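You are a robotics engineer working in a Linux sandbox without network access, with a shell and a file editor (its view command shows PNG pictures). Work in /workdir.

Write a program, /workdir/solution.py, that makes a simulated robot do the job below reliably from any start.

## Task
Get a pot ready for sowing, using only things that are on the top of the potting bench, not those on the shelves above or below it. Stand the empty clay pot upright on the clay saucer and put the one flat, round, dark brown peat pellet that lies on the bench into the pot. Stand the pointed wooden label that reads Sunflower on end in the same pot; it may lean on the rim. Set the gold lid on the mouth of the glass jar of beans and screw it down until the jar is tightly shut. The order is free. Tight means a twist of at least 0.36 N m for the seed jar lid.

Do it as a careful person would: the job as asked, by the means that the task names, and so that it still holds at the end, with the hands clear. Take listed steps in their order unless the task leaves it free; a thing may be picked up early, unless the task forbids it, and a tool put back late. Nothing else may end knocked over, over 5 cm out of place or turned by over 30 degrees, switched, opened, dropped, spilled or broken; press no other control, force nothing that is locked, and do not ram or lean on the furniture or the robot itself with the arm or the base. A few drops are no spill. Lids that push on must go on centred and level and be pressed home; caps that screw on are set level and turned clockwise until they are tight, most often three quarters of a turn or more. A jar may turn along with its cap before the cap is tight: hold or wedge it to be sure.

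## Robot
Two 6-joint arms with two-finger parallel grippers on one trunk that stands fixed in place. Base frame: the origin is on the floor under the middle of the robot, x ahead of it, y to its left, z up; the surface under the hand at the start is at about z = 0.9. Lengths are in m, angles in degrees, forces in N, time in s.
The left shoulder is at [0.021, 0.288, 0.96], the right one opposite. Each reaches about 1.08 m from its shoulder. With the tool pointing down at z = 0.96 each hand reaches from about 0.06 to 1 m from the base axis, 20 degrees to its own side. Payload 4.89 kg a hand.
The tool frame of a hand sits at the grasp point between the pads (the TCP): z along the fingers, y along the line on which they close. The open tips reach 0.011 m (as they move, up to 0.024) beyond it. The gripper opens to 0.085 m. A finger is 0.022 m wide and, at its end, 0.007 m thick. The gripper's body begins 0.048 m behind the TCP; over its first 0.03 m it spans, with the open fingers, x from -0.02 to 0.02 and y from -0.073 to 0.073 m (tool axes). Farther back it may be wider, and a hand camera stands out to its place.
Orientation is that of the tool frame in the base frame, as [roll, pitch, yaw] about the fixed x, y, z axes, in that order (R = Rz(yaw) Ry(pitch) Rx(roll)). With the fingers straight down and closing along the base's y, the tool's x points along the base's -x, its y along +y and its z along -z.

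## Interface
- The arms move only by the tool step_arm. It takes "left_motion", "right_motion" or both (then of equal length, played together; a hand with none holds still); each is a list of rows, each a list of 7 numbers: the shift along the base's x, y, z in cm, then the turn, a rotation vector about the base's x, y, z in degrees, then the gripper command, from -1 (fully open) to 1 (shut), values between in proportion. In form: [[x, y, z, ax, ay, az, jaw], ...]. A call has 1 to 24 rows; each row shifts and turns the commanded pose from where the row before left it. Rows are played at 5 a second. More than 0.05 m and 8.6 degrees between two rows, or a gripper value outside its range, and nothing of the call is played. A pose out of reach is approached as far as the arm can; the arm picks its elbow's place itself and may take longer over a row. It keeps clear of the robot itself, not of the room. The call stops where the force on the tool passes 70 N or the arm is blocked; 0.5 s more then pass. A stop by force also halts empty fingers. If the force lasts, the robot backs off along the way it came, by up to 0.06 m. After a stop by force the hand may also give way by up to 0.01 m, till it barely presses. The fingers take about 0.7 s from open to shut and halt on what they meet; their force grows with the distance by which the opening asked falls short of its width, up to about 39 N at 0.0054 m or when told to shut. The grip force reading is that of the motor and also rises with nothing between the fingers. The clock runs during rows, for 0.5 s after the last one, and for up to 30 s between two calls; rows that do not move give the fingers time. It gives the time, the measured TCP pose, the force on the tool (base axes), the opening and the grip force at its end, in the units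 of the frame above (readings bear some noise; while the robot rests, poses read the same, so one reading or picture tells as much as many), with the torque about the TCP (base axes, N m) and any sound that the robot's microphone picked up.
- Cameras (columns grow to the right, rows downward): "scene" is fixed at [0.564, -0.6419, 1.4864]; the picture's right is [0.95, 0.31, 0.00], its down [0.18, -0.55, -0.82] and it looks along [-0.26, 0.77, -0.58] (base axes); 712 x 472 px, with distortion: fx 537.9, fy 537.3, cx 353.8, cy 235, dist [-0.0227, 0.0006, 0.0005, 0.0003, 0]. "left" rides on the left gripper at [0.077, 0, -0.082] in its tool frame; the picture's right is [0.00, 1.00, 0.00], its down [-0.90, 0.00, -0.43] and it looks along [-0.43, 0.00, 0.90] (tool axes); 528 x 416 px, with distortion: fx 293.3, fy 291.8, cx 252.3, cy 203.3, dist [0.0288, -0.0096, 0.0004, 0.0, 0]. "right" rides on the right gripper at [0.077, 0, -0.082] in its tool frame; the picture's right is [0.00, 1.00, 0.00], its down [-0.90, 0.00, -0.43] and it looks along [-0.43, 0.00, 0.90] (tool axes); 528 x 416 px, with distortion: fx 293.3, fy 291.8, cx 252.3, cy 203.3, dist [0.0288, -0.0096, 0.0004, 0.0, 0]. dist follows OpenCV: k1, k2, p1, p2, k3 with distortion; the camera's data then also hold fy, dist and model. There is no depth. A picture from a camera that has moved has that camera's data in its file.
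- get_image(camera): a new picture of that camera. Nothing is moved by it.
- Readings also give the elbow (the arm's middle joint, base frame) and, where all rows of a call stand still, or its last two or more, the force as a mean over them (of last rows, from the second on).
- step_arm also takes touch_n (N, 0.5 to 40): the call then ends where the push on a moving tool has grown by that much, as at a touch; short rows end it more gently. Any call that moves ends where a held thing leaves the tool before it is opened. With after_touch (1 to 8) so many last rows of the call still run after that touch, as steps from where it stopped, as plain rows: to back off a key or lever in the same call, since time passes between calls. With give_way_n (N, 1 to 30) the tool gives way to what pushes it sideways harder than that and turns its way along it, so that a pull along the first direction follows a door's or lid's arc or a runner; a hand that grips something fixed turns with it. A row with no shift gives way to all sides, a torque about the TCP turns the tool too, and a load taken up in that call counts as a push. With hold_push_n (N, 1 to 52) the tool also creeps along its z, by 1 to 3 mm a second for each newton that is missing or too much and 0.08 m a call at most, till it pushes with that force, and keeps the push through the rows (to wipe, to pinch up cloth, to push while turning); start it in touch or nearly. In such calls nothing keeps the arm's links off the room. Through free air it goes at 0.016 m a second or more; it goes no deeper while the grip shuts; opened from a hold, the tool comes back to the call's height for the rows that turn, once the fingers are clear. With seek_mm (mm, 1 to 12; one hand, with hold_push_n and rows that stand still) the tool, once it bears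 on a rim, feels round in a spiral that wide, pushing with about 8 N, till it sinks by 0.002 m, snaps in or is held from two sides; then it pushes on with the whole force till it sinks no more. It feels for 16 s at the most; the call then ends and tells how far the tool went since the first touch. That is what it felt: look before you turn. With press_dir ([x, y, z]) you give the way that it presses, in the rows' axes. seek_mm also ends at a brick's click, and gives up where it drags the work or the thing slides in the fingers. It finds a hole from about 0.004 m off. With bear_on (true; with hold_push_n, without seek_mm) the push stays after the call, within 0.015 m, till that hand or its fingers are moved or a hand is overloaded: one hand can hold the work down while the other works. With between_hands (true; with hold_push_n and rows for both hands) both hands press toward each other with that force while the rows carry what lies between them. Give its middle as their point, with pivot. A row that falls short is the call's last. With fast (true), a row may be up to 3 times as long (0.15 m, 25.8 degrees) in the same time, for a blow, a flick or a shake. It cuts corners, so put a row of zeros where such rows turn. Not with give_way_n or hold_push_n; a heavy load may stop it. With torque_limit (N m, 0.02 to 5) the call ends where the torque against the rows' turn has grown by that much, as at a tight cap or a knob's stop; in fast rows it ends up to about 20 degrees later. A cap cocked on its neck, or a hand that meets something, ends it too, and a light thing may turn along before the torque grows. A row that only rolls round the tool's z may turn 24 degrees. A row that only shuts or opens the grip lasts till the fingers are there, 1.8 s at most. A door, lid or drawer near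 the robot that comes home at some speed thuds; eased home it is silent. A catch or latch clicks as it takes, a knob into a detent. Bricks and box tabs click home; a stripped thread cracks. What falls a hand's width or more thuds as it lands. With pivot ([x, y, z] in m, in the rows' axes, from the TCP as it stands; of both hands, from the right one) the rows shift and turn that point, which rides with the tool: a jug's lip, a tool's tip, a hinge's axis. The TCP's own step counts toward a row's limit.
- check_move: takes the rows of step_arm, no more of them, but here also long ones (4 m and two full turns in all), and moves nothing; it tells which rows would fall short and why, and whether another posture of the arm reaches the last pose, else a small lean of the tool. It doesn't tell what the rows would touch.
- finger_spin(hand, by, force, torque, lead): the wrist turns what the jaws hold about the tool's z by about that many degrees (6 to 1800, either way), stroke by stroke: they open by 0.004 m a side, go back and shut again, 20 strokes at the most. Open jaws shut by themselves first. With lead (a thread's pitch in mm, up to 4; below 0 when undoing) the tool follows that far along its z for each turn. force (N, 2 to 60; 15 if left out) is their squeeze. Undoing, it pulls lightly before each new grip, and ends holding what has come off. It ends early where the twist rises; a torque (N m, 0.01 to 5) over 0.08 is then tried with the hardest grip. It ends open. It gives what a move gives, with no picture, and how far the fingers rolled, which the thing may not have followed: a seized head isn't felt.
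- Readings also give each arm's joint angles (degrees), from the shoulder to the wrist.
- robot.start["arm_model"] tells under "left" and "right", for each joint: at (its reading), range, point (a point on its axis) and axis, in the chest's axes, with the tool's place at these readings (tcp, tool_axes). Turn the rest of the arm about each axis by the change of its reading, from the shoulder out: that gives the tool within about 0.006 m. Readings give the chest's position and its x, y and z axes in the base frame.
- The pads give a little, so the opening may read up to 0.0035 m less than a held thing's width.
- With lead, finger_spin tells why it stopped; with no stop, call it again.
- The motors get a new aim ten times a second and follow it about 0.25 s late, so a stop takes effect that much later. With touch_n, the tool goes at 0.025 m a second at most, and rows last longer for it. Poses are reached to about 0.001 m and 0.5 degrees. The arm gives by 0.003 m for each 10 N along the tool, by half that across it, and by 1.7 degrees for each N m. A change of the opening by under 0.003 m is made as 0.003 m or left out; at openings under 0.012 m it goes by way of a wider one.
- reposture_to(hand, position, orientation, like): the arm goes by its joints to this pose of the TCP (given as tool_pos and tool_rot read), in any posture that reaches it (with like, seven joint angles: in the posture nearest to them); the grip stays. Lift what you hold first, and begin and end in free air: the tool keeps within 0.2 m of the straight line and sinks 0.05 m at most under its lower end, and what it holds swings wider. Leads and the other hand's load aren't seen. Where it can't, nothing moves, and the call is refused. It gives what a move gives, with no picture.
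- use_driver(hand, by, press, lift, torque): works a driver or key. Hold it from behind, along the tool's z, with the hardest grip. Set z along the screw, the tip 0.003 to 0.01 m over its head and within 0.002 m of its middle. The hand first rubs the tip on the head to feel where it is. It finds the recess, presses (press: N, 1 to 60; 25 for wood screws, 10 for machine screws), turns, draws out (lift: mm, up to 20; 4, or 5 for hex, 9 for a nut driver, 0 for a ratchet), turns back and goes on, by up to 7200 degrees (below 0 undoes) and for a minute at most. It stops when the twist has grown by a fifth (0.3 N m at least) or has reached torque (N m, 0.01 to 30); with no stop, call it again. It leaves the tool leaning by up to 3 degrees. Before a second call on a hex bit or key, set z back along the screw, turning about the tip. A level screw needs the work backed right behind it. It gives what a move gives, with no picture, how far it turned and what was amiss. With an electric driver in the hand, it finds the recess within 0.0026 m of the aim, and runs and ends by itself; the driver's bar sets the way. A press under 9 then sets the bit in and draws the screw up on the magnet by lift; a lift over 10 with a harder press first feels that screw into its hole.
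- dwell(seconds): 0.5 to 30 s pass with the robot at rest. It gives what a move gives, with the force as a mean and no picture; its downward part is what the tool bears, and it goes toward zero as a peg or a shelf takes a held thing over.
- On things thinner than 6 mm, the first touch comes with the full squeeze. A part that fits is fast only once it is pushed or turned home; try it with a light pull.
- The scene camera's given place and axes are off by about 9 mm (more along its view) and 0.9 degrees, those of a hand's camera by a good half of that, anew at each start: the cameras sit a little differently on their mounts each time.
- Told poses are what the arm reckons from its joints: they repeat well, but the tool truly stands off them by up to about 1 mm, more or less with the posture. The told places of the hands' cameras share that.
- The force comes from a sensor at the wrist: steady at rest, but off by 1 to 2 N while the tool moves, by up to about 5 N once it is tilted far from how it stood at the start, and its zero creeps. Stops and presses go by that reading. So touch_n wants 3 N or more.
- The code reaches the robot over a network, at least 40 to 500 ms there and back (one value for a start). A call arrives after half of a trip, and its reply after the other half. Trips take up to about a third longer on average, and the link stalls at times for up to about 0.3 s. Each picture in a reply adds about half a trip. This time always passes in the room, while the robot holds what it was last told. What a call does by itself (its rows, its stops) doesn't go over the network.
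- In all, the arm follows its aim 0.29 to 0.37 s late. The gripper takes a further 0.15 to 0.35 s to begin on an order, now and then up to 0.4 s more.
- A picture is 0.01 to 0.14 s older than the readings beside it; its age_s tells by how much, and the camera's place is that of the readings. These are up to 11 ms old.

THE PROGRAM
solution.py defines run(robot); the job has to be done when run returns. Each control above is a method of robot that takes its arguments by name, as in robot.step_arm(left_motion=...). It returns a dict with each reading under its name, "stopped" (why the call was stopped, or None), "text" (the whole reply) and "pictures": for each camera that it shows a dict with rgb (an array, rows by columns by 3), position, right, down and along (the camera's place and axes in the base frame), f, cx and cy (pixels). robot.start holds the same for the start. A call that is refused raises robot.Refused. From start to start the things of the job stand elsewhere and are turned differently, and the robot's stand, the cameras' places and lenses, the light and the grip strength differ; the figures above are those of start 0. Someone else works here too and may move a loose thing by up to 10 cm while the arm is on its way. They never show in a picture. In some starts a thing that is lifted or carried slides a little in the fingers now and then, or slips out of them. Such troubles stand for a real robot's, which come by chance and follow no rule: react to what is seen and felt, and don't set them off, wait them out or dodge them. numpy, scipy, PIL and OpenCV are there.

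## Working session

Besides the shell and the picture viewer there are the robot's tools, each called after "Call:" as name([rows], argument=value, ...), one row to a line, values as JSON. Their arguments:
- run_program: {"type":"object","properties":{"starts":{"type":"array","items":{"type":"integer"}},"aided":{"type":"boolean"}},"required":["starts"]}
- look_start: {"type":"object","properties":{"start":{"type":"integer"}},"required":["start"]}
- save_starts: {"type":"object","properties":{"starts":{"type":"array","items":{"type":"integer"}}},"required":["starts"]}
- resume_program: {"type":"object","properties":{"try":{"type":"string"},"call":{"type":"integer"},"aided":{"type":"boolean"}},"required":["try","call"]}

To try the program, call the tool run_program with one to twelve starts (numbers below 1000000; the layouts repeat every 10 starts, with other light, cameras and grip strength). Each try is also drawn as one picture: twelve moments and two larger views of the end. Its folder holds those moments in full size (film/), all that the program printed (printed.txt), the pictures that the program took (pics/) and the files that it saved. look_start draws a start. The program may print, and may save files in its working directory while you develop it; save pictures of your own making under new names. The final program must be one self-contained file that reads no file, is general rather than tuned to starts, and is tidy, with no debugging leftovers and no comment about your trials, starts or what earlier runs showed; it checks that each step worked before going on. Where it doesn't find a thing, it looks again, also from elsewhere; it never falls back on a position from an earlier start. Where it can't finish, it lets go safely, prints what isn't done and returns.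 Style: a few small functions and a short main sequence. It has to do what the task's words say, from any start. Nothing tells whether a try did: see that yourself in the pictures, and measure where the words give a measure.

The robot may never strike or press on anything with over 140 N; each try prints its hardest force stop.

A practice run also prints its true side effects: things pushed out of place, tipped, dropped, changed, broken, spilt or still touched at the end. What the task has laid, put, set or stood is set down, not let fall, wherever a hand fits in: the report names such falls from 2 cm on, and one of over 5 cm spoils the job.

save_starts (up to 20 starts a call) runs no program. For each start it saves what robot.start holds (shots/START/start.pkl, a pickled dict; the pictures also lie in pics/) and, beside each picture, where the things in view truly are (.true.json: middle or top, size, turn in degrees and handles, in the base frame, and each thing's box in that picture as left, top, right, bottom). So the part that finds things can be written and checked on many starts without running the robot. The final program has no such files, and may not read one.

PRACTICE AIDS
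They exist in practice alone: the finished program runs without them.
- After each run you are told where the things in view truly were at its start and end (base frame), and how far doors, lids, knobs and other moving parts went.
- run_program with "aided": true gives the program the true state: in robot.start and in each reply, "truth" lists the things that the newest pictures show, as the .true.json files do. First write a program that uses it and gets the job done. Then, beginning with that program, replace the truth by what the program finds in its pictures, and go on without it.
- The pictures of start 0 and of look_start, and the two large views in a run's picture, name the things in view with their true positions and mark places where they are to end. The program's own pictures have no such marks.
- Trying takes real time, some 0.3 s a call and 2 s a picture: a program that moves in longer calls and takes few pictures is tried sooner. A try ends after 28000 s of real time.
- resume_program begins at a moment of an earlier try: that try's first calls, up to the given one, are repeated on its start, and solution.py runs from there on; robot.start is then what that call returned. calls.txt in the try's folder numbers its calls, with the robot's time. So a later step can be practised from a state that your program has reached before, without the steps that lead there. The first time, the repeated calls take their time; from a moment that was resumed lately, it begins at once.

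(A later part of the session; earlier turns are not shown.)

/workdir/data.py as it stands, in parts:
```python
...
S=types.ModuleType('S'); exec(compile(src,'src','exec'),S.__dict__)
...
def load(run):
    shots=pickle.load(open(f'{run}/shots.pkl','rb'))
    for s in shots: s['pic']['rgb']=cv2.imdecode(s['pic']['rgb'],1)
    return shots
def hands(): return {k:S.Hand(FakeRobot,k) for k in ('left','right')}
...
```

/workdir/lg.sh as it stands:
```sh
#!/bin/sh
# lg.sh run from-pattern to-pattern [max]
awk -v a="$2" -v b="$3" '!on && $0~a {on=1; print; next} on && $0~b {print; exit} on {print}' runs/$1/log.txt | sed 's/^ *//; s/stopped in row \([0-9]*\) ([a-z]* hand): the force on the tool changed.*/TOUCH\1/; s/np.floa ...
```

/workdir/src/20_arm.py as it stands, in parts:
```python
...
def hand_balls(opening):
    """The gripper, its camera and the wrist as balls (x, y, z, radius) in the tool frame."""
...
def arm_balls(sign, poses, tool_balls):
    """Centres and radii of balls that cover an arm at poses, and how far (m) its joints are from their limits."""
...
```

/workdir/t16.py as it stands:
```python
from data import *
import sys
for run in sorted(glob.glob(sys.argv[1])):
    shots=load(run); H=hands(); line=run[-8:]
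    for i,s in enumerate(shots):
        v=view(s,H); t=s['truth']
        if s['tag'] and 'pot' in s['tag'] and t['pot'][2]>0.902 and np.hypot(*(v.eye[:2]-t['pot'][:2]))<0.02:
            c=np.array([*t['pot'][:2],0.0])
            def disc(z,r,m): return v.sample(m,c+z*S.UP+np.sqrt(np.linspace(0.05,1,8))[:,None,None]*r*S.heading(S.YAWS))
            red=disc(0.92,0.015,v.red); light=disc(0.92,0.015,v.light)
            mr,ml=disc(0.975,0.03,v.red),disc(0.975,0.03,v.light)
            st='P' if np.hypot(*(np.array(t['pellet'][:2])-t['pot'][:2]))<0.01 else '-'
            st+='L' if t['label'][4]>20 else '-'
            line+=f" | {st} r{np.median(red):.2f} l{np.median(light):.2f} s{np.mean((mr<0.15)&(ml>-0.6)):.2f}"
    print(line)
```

```bash
cd /workdir && grep -n "def stand_label" -A26 runs/016_start20/solution.py; grep -n "LABEL_" runs/016_start20/solution.py | head -5; grep -n "def route" -A24 runs/016_start20/solution.py; for s in 20 22 23 25; do echo == $s; W=170 ./lg.sh 016_start$s "> close_on label" "> check_contents|> look_into" 30; done
```

```text
992:def stand_label(room):
993-    if min(grasp_costs(room, hand, "label", ignore=("arm",))[1].min() for hand in (room.left, room.right)) >= 10:
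994-        room.park(room.left)
995-        draw_label_clear(room, room.right)
996-    hand = better_hand(room, "label")
997-    pot = look_into_pot(room, hand).place
998-    ends = poses_at(at_height(pot, POT_FLOOR + top_of("pellet")), YAWS, LABEL_TILT, 0.007)
999-    ends[:, :3] -= tool_axes(ends) @ LABEL_TIP
1000-    ways = np.stack([ends, shifted(ends, 0.075 * UP), shifted(ends, -0.07 * heading(YAWS))])
1001-    reach_for(room, hand, "label")
1002-    close_on(room, hand, "label")
1003-    lift(hand, 0.02)
1004-    costs = room.risk(hand, ways, ignore=("pot", "saucer", "pellet")).max(0) + (wrap(YAWS - hand.middle_yaw(pot)) / 200)**2
1005-    end = ends[room.choose(costs + awkwardness(room, hand, ends, "pot"), "stand the label in the pot")]
1006-    room.go(hand, shifted(end, 0.078 * UP))
1007-    hand.feel(shifted(end, -0.004 * UP), 0.005, 3.0)
1008-    if hand.pose[2] > end[2] + 0.02:
1009-        check_hold(hand)
1010-        raise Setback("the label does not go into the pot")
1011-    release(room, hand, [*pot[:2] + 0.03 * heading(end[3])[:2], POT_FLOOR + top_of("pellet"), 0.0], 0.04)
1012-    withdraw(hand)
1013-    check_contents(room, hand, "label")
1014-
1015-
1016-# ---------------------------------------------------------------- the jar
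1017-
1018-def plan_screwing(room):
34:LABEL_LENGTH, LABEL_WIDTH, LABEL_POINT = 0.110, 0.018, 0.016
61:LABEL_GRIP, LABEL_TILT = 0.036, 75.0
62:LABEL_TIP = np.array([LABEL_GRIP + LABEL_LENGTH / 2, 0.0, 0.0225])
175:    return max(radius for radius, _ in RINGS[name]) if name in RINGS else LABEL_WIDTH / 2
181:        end, side = LABEL_LENGTH / 2, LABEL_WIDTH / 2
610:    def route(self, hand, goal, ignore):
611-        """Waypoints of a clear way to a pose: straight, or bent at two points found by a random search."""
612-        start, goal = hand.pose, hand.unwound(goal)
613-        count = int(max(np.linalg.norm((goal - start)[:3]) / 0.04, np.abs(goal - start)[3:].max() / 18, 6))
614-        best = start + (goal - start) * np.linspace(0, 1, 4)[:, None]
615-        ends = self.risk(hand, np.array([start, goal]), ignore=ignore)
616-        if self.risk(hand, between(best, count), ignore=ignore).max() <= ends.max() + 0.02 < 1:
617-            return [goal]
618-        for spread in (1.0, 1.0, 0.6, 0.4, 0.25, 0.15, 0.08):
619-            ways = np.repeat(best[None], 100, 0)
620-            noise = self.random.normal(size=(99, 2, 5)) * (self.random.random((99, 2, 5)) < 0.6)
621-            ways[1:, 1:3] += noise * spread * [0.12, 0.12, 0.05, 45, 25]
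622-            ways[..., 4] = np.clip(ways[..., 4], *sorted((start[4], goal[4])))
623-            ways[:, 1:3] = hand.unwound(ways[:, 1:3])
624-            poses = between(ways, count)
625-            pieces = np.linalg.norm(np.diff(ways, axis=1) * [1, 1, 1, 0.001, 0.002], axis=-1)
626-            risks = self.risk(hand, poses, ignore=ignore)
627-            height = 20 * (poses[..., 2] - BENCH) * (hand.holds is not None)          # what is held is carried low
628-            best = ways[((np.repeat(pieces / count, count, 1) * (1 + 20 * risks + height)).sum(1) + risks.max(1)).argmin()]
629-        sure = self.clearance(hand, np.vstack([start, between(best, 2 * count)]), ignore=ignore)[0]
630-        if sure.min() < min(sure[0], 0) - 0.001:
631-            raise Setback(f"no clear way for the {hand.side} hand")
632-        return best[1:]
633-
634-    def go(self, hand, goal, ignore=()):
== 20
> close_on label
#189 t306 r n1 [0.4485 -0.2374 0.9239] [-129. -0.3] w 0.018 F [0.9, 0.4, 1.7] Tz 0.01 
* label (0.472, -0.21, 0.9, -129.0, 0)
#190 t308 r n3 [0.4488 -0.2369 0.9441] [-129. -0.4] w 0.018 F [0.1, 0.4, -0.6] Tz 0.0 
* label (0.472, -0.21, 0.92, -129.0, 1)
#191 t311 r n12 [0.4986 -0.1613 0.9787] [-65.2 39.2] w 0.008 F [-2.3, -0.5, 0.9] Tz 0.15 stopped in row 12 (right hand): the held thing left the tool; the commanded pose 
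* label (0.499, -0.161, 0.9, -64.0, 0)
! Setback stopped in row 12 (right hand): the held thing left the tool; the commanded pose is now the measured one
> let_go
> let_go
> release [(0.4986), (-0.1613), 0.9, 0.0]
#192 t313 r n1 [0.4986 -0.1613 0.9787] [-65.2 39.2] w 0.03 F [-2.2, -0.4, 0.4] Tz 0.14 
#193 t314 r n5 [0.4691 -0.0974 0.9826] [-65.3 39.2] w 0.03 F [-1.8, -0.2, 0.7] Tz 0.11 
#194 t316 r n1 [0.4691 -0.0976 0.9826] [-65.3 39.2] w 0.0853 F [-2.0, -0.5, 0.6] Tz 0.14 
> check_contents label
== 22
> close_on label
#186 t327 r n1 [0.3578 -0.175 0.9241] [180.2 -0.4] w 0.018 F [-0.1, 0.8, 2.1] Tz -0.03 
* label (0.394, -0.175, 0.9, 180.0, 0)
#187 t329 r n3 [0.3583 -0.1743 0.9437] [180.2 -0.4] w 0.018 F [-0.1, 0.2, -0.6] Tz 0.02 
* label (0.394, -0.174, 0.919, 180.0, 1)
#188 t333 r n8 [0.4787 -0.0867 0.9624] [132.8 19.6] w 0.018 F [-1.0, 1.1, -0.2] Tz 0.02 
* label (0.496, -0.106, 0.909, 133.0, 20)
#189 t336 r n12 [0.5949 0.0227 1.0721] [62.7 40.3] w 0.018 F [-0.9, 2.1, -0.5] Tz -0.17 
* label (0.589, 0.012, 0.995, 62.0, 41)
#190 t339 r n8 [0.657 0.0862 1.0919] [29.9 75.2] w 0.018 F [-0.9, 2.6, -0.5] Tz -0.39 
* label (0.668, 0.093, 0.998, 29.0, 76)
#191 t343 r n17 {'touch_n': 3.0} [0.6568 0.0862 1.0134] [30. 75.2] w 0.018 F [-0.1, 2.4, 1.2] Tz -0.29 TOUCH17
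* label (0.668, 0.093, 0.92, 29.0, 76)
> release [(0.6753036108187453), (0.09695440283762968), 0.92, 0.0]
#192 t345 r n1 [0.6567 0.0862 1.0134] [30. 75.1] w 0.04 F [-0.4, 2.4, -0.6] Tz -0.31 
* pellet (0.649, 0.081, 0.911, 4.0, 0)
* label (0.663, 0.088, 0.917, 25.0, 50)
#193 t346 r n5 [0.5961 0.0508 1.0173] [30. 74.8] w 0.04 F [-0.4, 2.4, -0.7] Tz -0.33 
#194 t348 r n1 [0.5963 0.0508 1.0173] [30. 74.8] w 0.0852 F [-0.5, 2.6, -0.8] Tz -0.37 
> check_contents label
== 23
> close_on label
#194 t310 r n1 [0.5631 -0.2769 0.9244] [-110.3 -0.1] w 0.018 F [0.1, -1.0, 2.0] Tz -0.01 
* label (0.575, -0.244, 0.9, -111.0, 0)
#195 t311 r n3 [0.5633 -0.2772 0.9443] [-110.3 -0.2] w 0.018 F [-1.0, -0.9, -0.3] Tz -0.03 
* label (0.575, -0.245, 0.92, -111.0, 0)
#196 t314 r n9 [0.602 -0.1443 0.9687] [-60.7 30.6] w 0.018 F [-2.4, -2.9, 0.4] Tz 0.26 
* label (0.593, -0.128, 0.902, -61.0, 31)
#197 t317 r n8 [0.6278 -0.0571 1.078] [-13.3 45.8] w 0.018 F [-1.2, -2.3, 0.3] Tz 0.32 
* label (0.62, -0.055, 0.997, -14.0, 46)
#198 t319 r n7 [0.6437 -0.0153 1.0919] [19.8 75.5] w 0.018 F [-0.6, -0.9, -0.4] Tz 0.21 
* label (0.656, -0.011, 0.999, 19.0, 76)
#199 t323 r n17 {'touch_n': 3.0} [0.6433 -0.0154 1.0129] [19.8 75.5] w 0.018 F [-0.4, -0.6, 1.3] Tz 0.23 TOUCH17
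* label (0.656, -0.011, 0.92, 19.0, 76)
> release [(0.6636148142053362), (-0.00891913666461564), 0.92, 0.0]
#200 t325 r n1 [0.6433 -0.0154 1.0129] [19.8 75.5] w 0.0401 F [-1.1, -0.5, 0.2] Tz 0.19 
* label (0.647, -0.019, 0.914, 23.0, 51)
#201 t327 r n5 [0.5777 -0.0391 1.0163] [19.9 75.5] w 0.0401 F [-0.6, -1.0, -0.3] Tz 0.22 
#202 t328 r n1 [0.5778 -0.0391 1.0163] [19.8 75.5] w 0.0852 F [-0.5, -1.1, -0.4] Tz 0.24 
> check_contents label
== 25
> close_on label
#185 t334 r n1 [0.3628 -0.1969 0.9242] [135.6 -0.] w 0.018 F [-0.2, -0.2, 2.6] Tz 0.0 
* label (0.389, -0.222, 0.9, 136.0, 0)
#186 t336 r n3 [0.3626 -0.197 0.944] [135.6 0.2] w 0.018 F [0.3, 0.0, -0.6] Tz -0.02 
* label (0.388, -0.222, 0.919, 136.0, 1)
#187 t338 r n8 [0.4558 -0.1048 0.9853] [91.9 27.8] w 0.018 F [0.8, -0.3, 1.4] Tz 0.04 
* label (0.456, -0.126, 0.921, 92.0, 28)
#188 t341 r n10 [0.5437 -0.0766 1.0825] [37.1 53.4] w 0.018 F [1.8, -1.8, 2.2] Tz 0.26 
* label (0.542, -0.078, 0.995, 37.0, 53)
#189 t343 r n6 [0.5967 -0.041 1.0911] [10.1 75.1] w 0.018 F [2.5, -3.2, 2.6] Tz 0.48 
* label (0.609, -0.038, 0.997, 10.0, 75)
#190 t348 r n17 {'touch_n': 3.0} [0.5964 -0.0409 1.0137] [10.1 75.1] w 0.018 F [2.5, -2.4, 4.5] Tz 0.4 TOUCH17
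* label (0.609, -0.039, 0.92, 10.0, 75)
> release [(0.6180542374268762), (-0.03712484272318988), 0.92, 0.0]
#191 t349 r n1 [0.5964 -0.0409 1.0137] [10.1 75.1] w 0.04 F [2.3, -3.0, 2.7] Tz 0.45 
* label (0.602, -0.039, 0.917, 15.0, 50)
#192 t351 r n5 [0.5277 -0.0534 1.0178] [10.1 75.2] w 0.04 F [2.5, -2.9, 2.6] Tz 0.45 
#193 t353 r n1 [0.5277 -0.0534 1.0178] [10.1 75.1] w 0.0853 F [2.3, -3.1, 2.5] Tz 0.46 
> check_contents label
```

```bash
cd /workdir && W=260 ./lg.sh 018_start29 "> hang_label" "> stand_label" 14; cat runs/018_start29/printed.txt | cut -c1-200 | head; cat t18.py | head -30
```

```text
> hang_label
#288 t354 r n11 [0.6129 -0.3381 1.0493] [-7.4 77.2] w 0.0179 F [-2.5, -1.9, -1.8] Tz 0.33 stopped in row 11 (right hand): the arm was blocked (forearm on something outside); the commanded pose is now the measured one
* label (0.628, -0.34, 0.954, -8.0, 78)
! Setback stopped in row 11 (right hand): the arm was blocked (forearm on something outside); the commanded pose is now the measured one
! Setback stopped in row 11 (right hand): the arm was blocked (forearm on something outside); the commanded pose is now the measured one
> let_go
> let_go
#290 t358 r n11 [0.6144 -0.3396 0.9477] [-17.1 -0.4] w 0.0179 F [-0.8, 0.5, 0.6] Tz 0.02 
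* label (0.581, -0.329, 0.923, -17.0, 0)
#291 t360 r n7 {'touch_n': 4.0} [0.6147 -0.3396 0.9245] [-17.1 -0.3] w 0.0179 F [-0.9, 0.2, 1.3] Tz 0.03 TOUCH7
* label (0.581, -0.328, 0.9, -17.0, 0)
> release [(0.6147), (-0.3396), 0.9, 0.0]
#292 t361 r n1 [0.6146 -0.3396 0.9245] [-17.1 -0.3] w 0.03 F [-0.8, -0.1, 0.7] Tz 0.02 
#294 t364 r n7 [0.6147 -0.34 1.0218] [-17.1 -0.4] w 0.03 F [-0.2, -0.3, 0.0] Tz 0.0 
Setback: stopped in row 11 (right hand): the arm was blocked (forearm on something outside); the commanded pose is now the measured one
Setback: stopped in row 11 (right hand): the arm was blocked (forearm on something outside); the commanded pose is now the measured one
Setback: stopped in row 11 (right hand): the arm was blocked (forearm on something outside); the commanded pose is now the measured one
Setback: stopped in row 11 (right hand): the arm was blocked (forearm on something outside); the commanded pose is now the measured one
Setback: stopped in row 11 (right hand): the arm was blocked (forearm on something outside); the commanded pose is now the measured one
Setback: stopped in row 11 (right hand): the arm was blocked (forearm on something outside); the commanded pose is now the measured one
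Not in place: label.
calls 647 pics 104 real 1256 cpu 85
from data import *
import re,collections
out=pickle.load(open('runs/017_start6/probe.pkl','rb'))
H=hands(); rows=[]
def parts(h,p,w=0.085):
    c,r,slack=S.arm_balls(h.sign,p,S.hand_balls(w)); n=len(S.hand_balls(w))
    return c,r,slack,n
why=collections.Counter(); seen=set()
for side,poses,r in out:
    m=re.search(r'row (\d+): ([^;]*);',r['text']); first=int(m[1])-1 if m else 99
    why[m[2] if m else r['text'][:40]]+=1
    h=H[side]
    for k,p in enumerate(poses[:first+1]):
        c,rad,slack,n=parts(h,p)
        fore=slice(n+4,n+12); upper=slice(n+12,None)
        d=np.linalg.norm(c[:n,None]-c[None,fore],axis=-1)-rad[:n,None]-rad[None,fore]
        d2=np.linalg.norm(c[:n+5,None]-c[None,upper],axis=-1)-rad[:n+5,None]-rad[None,upper]
        low=(c[:,2]-rad)[c[:,0]-rad<0.2]
        rows.append((k==first,slack,d.min(),d2.min(),side,p,m[2] if k==first else '',k))
print(why)
ok=[r for r in rows if not r[0]]
print('ok min hand-fore',sorted(round(r[2],3) for r in ok)[:25]); print('ok min vs upper',sorted(round(r[3],3) for r in ok)[:15])
for r in rows:
    if r[0] and r[4]=='right' and tuple(r[5].round(3)) not in seen:
        seen.add(tuple(r[5].round(3))); print(r[7],r[5].round(2),'slack %.3f fore %.3f upper %.3f'%r[1:4],r[6][-22:])
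```

View /workdir/runs/018_start29/film.png

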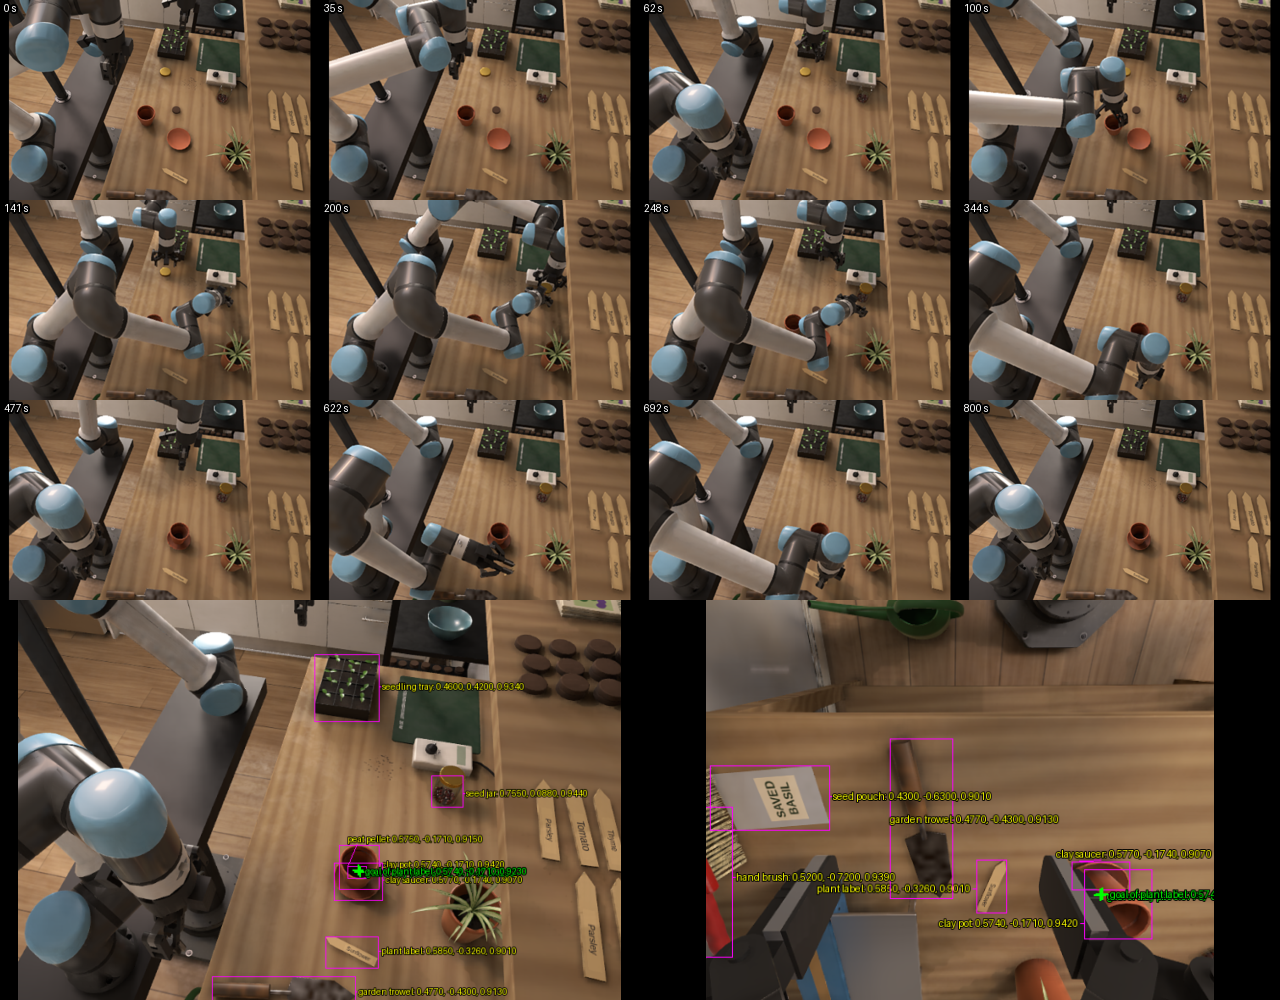

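```bash
cd /workdir && cat > t21.py <<'E'
from data import *
np.set_printoptions(precision=3,suppress=True,linewidth=200)
H=hands(); h=H['right']
for p in ([0.6129,-0.3381,1.0493,-7.4,77.2],[0.5964,-0.0409,1.0137,10.1,75.1],[0.6433,-0.0154,1.0129,19.8,75.5]):
    c,r,s=S.arm_balls(h.sign,np.array(p),S.hand_balls(0.018)); n=len(S.hand_balls(0.018))
    print(p,s); print(np.c_[c,r,c[:,2]-r][n:n+8])
E
python3 t21.py; grep -h "blocked" runs/018_start29/log.txt | grep "^ *#" | cut -c1-120; grep -h "TOUCH\|touch_n': 3.0} .* 7[0-9]\.[0-9]\] w 0.01" runs/016*/log.txt | cut -c1-110
```

```text
[0.6129, -0.3381, 1.0493, -7.4, 77.2] 0.015927939203663047
[[ 0.368 -0.307  1.054  0.045  1.009]
 [ 0.357 -0.306  1.005  0.045  0.96 ]
 [ 0.354 -0.348  1.005  0.048  0.957]
 [ 0.351 -0.391  1.005  0.048  0.957]
 [ 0.348 -0.433  1.005  0.048  0.957]
 [ 0.325 -0.432  1.057  0.046  1.011]
 [ 0.303 -0.432  1.108  0.046  1.062]
 [ 0.28  -0.431  1.159  0.046  1.113]]
[0.5964, -0.0409, 1.0137, 10.1, 75.1] 0.02363247086729721
[[ 0.354 -0.089  1.028  0.045  0.983]
 [ 0.343 -0.096  0.98   0.045  0.935]
 [ 0.364 -0.132  0.98   0.048  0.932]
 [ 0.386 -0.169  0.98   0.048  0.932]
 [ 0.408 -0.205  0.98   0.048  0.932]
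 [ 0.385 -0.22   1.029  0.046  0.983]
 [ 0.362 -0.234  1.078  0.046  1.032]
 [ 0.34  -0.249  1.127  0.046  1.081]]
[0.6433, -0.0154, 1.0129, 19.8, 75.5] 0.022175550625959647
[[ 0.412 -0.1    1.025  0.045  0.98 ]
 [ 0.4   -0.106  0.977  0.045  0.932]
 [ 0.419 -0.144  0.977  0.048  0.929]
 [ 0.437 -0.182  0.977  0.048  0.929]
 [ 0.456 -0.22   0.977  0.048  0.929]
 [ 0.43  -0.234  1.025  0.046  0.979]
 [ 0.404 -0.247  1.072  0.046  1.026]
 [ 0.378 -0.261  1.12   0.046  1.074]]
    #288 t354 r n11  [ 0.6129 -0.3381  1.0493] [-7.4 77.2] w 0.0179 F [-2.5, -1.9, -1.8] Tz 0.33 stopped in row 11 (righ
    #364 t446 r n11  [ 0.6124 -0.3369  1.0494] [-7.8 77.7] w 0.0179 F [-2.3, -2.2, -1.8] Tz 0.37 stopped in row 11 (righ
    #444 t543 r n11  [ 0.6126 -0.3346  1.0492] [-8.  77.6] w 0.0179 F [-2.8, -2.0, -1.6] Tz 0.35 stopped in row 11 (righ
    #510 t622 r n11  [ 0.6132 -0.3343  1.0481] [-8.1 77.5] w 0.0179 F [-2.4, -1.8, -1.5] Tz 0.33 stopped in row 11 (righ
    #572 t703 r n11  [ 0.6157 -0.3349  1.048 ] [-7.6 77.1] w 0.0179 F [-2.3, -2.0, -1.4] Tz 0.35 stopped in row 11 (righ
    #638 t785 r n11  [ 0.6139 -0.3337  1.0478] [-5.7 77.2] w 0.0179 F [-2.5, -1.5, -1.5] Tz 0.27 stopped in row 11 (righ
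  #191 t343 r n17 {'touch_n': 3.0} [0.6568 0.0862 1.0134] [30.  75.2] w 0.018 F [-0.1, 2.4, 1.2] Tz -0.29 stop
  #199 t323 r n17 {'touch_n': 3.0} [ 0.6433 -0.0154  1.0129] [19.8 75.5] w 0.018 F [-0.4, -0.6, 1.3] Tz 0.23 s
  #190 t348 r n17 {'touch_n': 3.0} [ 0.5964 -0.0409  1.0137] [10.1 75.1] w 0.018 F [2.5, -2.4, 4.5] Tz 0.4 sto
  #188 t306 r n17 {'touch_n': 3.0} [0.41   0.0423 1.0148] [49.7 75.1] w 0.0181 F [1.2, -4.1, 2.0] Tz 0.51 stop
  #209 t371 r n17 {'touch_n': 3.0} [ 0.5843 -0.1736  1.0152] [ 9.9 75.2] w 0.0179 F [-2.2, -1.6, -0.5] Tz 0.21
```

```bash
cd /workdir && ls runs/018_start29/film; grep -n "blocked" runs/018_start29/calls.txt | head -3 | cut -c1-300; sed -n 285,290p runs/018_start29/calls.txt | cut -c1-200
```

```text
00_0s.png
01_35s.png
02_62s.png
03_100s.png
04_141s.png
05_200s.png
06_248s.png
07_344s.png
08_477s.png
09_622s.png
10_692s.png
11_800s.png
285 348.8 s check_move
286 350.2 s step_arm
287 350.4 s check_move
288 354.3 s step_arm
289 354.5 s check_move
290 357.6 s step_arm
```

View /workdir/runs/018_start29/film/09_622s.png

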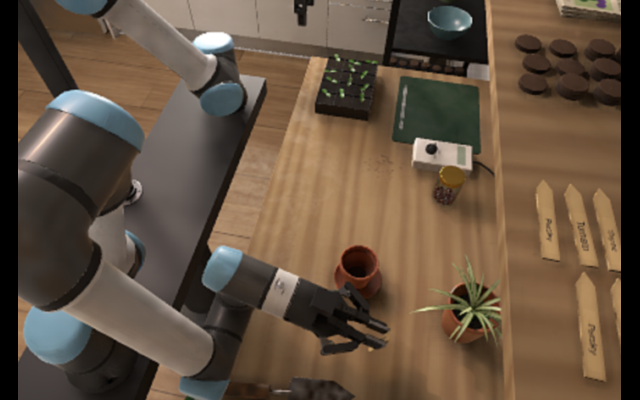

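```bash
cd /workdir; ls runs/018_start29/pics | head -5; ls shots | head -3; python3 - <<'E'
import json,glob
for f in sorted(glob.glob('/workdir/shots/9/pics/*.true.json'))+sorted(glob.glob('/workdir/shots/9/*.true.json')):
    d=json.load(open(f)); d=d if isinstance(d,list) else d.get('things',d)
    for t in d:
        if t['centre'][1]<-0.3 and 0.85<t['centre'][2]<1.2: print(f[-22:],{k:v for k,v in t.items() if k!='box'})
E
```

```text
000_left.json
000_left.png
000_right.json
000_right.png
000_scene.json
0
1
10
ics/000_left.true.json {'name': 'plant label', 'centre': [0.582, -0.328, 0.901], 'size': [0.11, 0.018, 0.003], 'yaw': -17.0, 'tilt': 0, 'foot_top_z': [0.9, 0.903]}
ics/000_left.true.json {'name': 'garden trowel', 'centre': [0.477, -0.431, 0.913], 'size': [0.265, 0.06, 0.026], 'yaw': -172.0, 'tilt': 0, 'foot_top_z': [0.9, 0.926]}
ics/000_left.true.json {'name': 'bag sealer press arm', 'centre': [0.704, -0.6, 1.065], 'handles': [[0.633, -0.6, 1.129]], 'moves': 'turns', 'axis': [0.0, -1.0, 0.0], 'pivot': [0.842, -0.6, 0.978], 'now': -32.0, 'shut_open': [-32.0, 0.0]}
cs/000_right.true.json {'name': 'plant label', 'centre': [0.582, -0.328, 0.901], 'size': [0.11, 0.018, 0.003], 'yaw': -17.0, 'tilt': 0, 'foot_top_z': [0.9, 0.903]}
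cs/000_right.true.json {'name': 'garden trowel', 'centre': [0.477, -0.431, 0.913], 'size': [0.265, 0.06, 0.026], 'yaw': -172.0, 'tilt': 0, 'foot_top_z': [0.9, 0.926]}
cs/000_right.true.json {'name': 'bag sealer press arm', 'centre': [0.704, -0.6, 1.065], 'handles': [[0.633, -0.6, 1.129]], 'moves': 'turns', 'axis': [0.0, -1.0, 0.0], 'pivot': [0.842, -0.6, 0.978], 'now': -32.0, 'shut_open': [-32.0, 0.0]}
cs/000_scene.true.json {'name': 'plant label', 'centre': [0.582, -0.328, 0.901], 'size': [0.11, 0.018, 0.003], 'yaw': -17.0, 'tilt': 0, 'foot_top_z': [0.9, 0.903]}
cs/000_scene.true.json {'name': 'garden trowel', 'centre': [0.477, -0.431, 0.913], 'size': [0.265, 0.06, 0.026], 'yaw': -172.0, 'tilt': 0, 'foot_top_z': [0.9, 0.926]}
cs/000_scene.true.json {'name': 'bag sealer press arm', 'centre': [0.704, -0.6, 1.065], 'handles': [[0.633, -0.6, 1.129]], 'moves': 'turns', 'axis': [0.0, -1.0, 0.0], 'pivot': [0.842, -0.6, 0.978], 'now': -32.0, 'shut_open': [-32.0, 0.0]}
```

```bash
cd /workdir && python3 t16.py 'runs/016*' | cut -c1-200; python3 t16.py 'runs/018*' | cut -c1-140; grep -c "held thing left" runs/01[2-8]*/log.txt | grep -v ":0"; grep -h -B3 "^ *#.*held thing left" runs/01[2-8]*/log.txt | grep "\* " | awk '{print $2}' | sort | uniq -c
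```

```text
_start20 | -- r0.74 l-1.76 s0.00 | -- r0.71 l-1.73 s0.00 | P- r0.48 l-2.17 s0.00 | P- r0.44 l-2.09 s0.00 | P- r0.43 l-2.18 s0.00 | P- r0.45 l-2.08 s0.00 | PL r-0.03 l-0.25 s0.21
_start21 | -- r0.71 l-1.80 s0.00 | -- r0.72 l-1.83 s0.00 | P- r0.56 l-2.59 s0.00 | P- r0.60 l-2.55 s0.00 | P- r0.43 l-2.70 s0.00 | P- r0.54 l-2.40 s0.00
_start22 | -- r0.81 l-1.81 s0.00 | -- r0.77 l-1.79 s0.00 | P- r0.57 l-2.27 s0.00 | P- r0.57 l-2.30 s0.00 | PL r0.01 l-0.40 s0.21
_start23 | -- r0.74 l-1.80 s0.00 | -- r0.71 l-1.77 s0.00 | P- r0.47 l-2.27 s0.00 | P- r0.47 l-2.25 s0.00 | PL r0.03 l-0.47 s0.19
_start24 | -- r0.87 l-1.92 s0.00 | -- r0.89 l-2.00 s0.00 | P- r0.46 l-2.37 s0.00 | P- r0.43 l-2.31 s0.00 | P- r0.47 l-2.33 s0.00 | P- r0.45 l-2.32 s0.00 | P- r0.42 l-2.39 s0.00 | P- r0.46 l-2.34 s0.00
_start25 | -- r0.77 l-1.78 s0.00 | -- r0.78 l-1.82 s0.00 | P- r0.49 l-2.30 s0.00 | P- r0.49 l-2.21 s0.00 | PL r0.00 l-0.47 s0.22
_start26 | -- r0.63 l-1.39 s0.00 | -- r0.62 l-1.37 s0.00 | -- r0.59 l-1.35 s0.00 | P- r0.14 l-1.51 s0.00 | P- r0.18 l-1.83 s0.00 | PL r0.01 l-0.29 s0.25
_start27 | -- r0.79 l-1.86 s0.00 | -- r0.75 l-1.81 s0.00 | -- r0.77 l-1.84 s0.00
_start28 | -- r0.78 l-1.90 s0.00 | -- r0.75 l-1.86 s0.00 | P- r0.51 l-2.35 s0.00 | P- r0.50 l-2.31 s0.00 | P- r0.51 l-2.34 s0.00 | P- r0.51 l-2.37 s0.00 | P- r0.49 l-2.38 s0.00
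_start29 | -- r0.66 l-1.77 s0.00 | -- r0.66 l-1.76 s0.00 | P- r0.44 l-2.37 s0.00 | P- r0.46 l-2.45 s0.00 | PL r-0.00 l-0.87 s0.18
_start21 | -- r0.72 l-1.81 s0.00 | -- r0.72 l-1.83 s0.00 | P- r0.62 l-2.57 s0.00 | P- r0.51 l-2.65 s0.00 | P- r0.53 l-2.44 s0.00 | PL r0.19 
_start24 | -- r0.92 l-2.00 s0.00 | -- r0.90 l-1.96 s0.00 | P- r0.43 l-2.35 s0.00 | P- r0.46 l-2.30 s0.00 | P- r0.44 l-2.35 s0.00 | P- r0.46 
_start27 | -- r0.77 l-1.83 s0.00 | -- r0.76 l-1.82 s0.00 | P- r0.57 l-2.38 s0.00 | P- r0.58 l-2.37 s0.00 | P- r0.54 l-2.32 s0.00 | P- r0.60 
_start28 | -- r0.83 l-1.95 s0.00 | -- r0.75 l-1.87 s0.00 | P- r0.50 l-2.32 s0.00 | P- r0.51 l-2.38 s0.00 | PL r-0.02 l-0.58 s0.20
_start29 | -- r0.71 l-1.81 s0.00 | -- r0.70 l-1.82 s0.00 | P- r0.45 l-2.36 s0.00 | P- r0.43 l-2.37 s0.00 | P- r0.45 l-2.41 s0.00 | P- r0.39 
runs/012_start5/log.txt:1
runs/016_start20/log.txt:2
runs/016_start24/log.txt:3
runs/018_start24/log.txt:1
runs/018_start27/log.txt:3
      7 label
```

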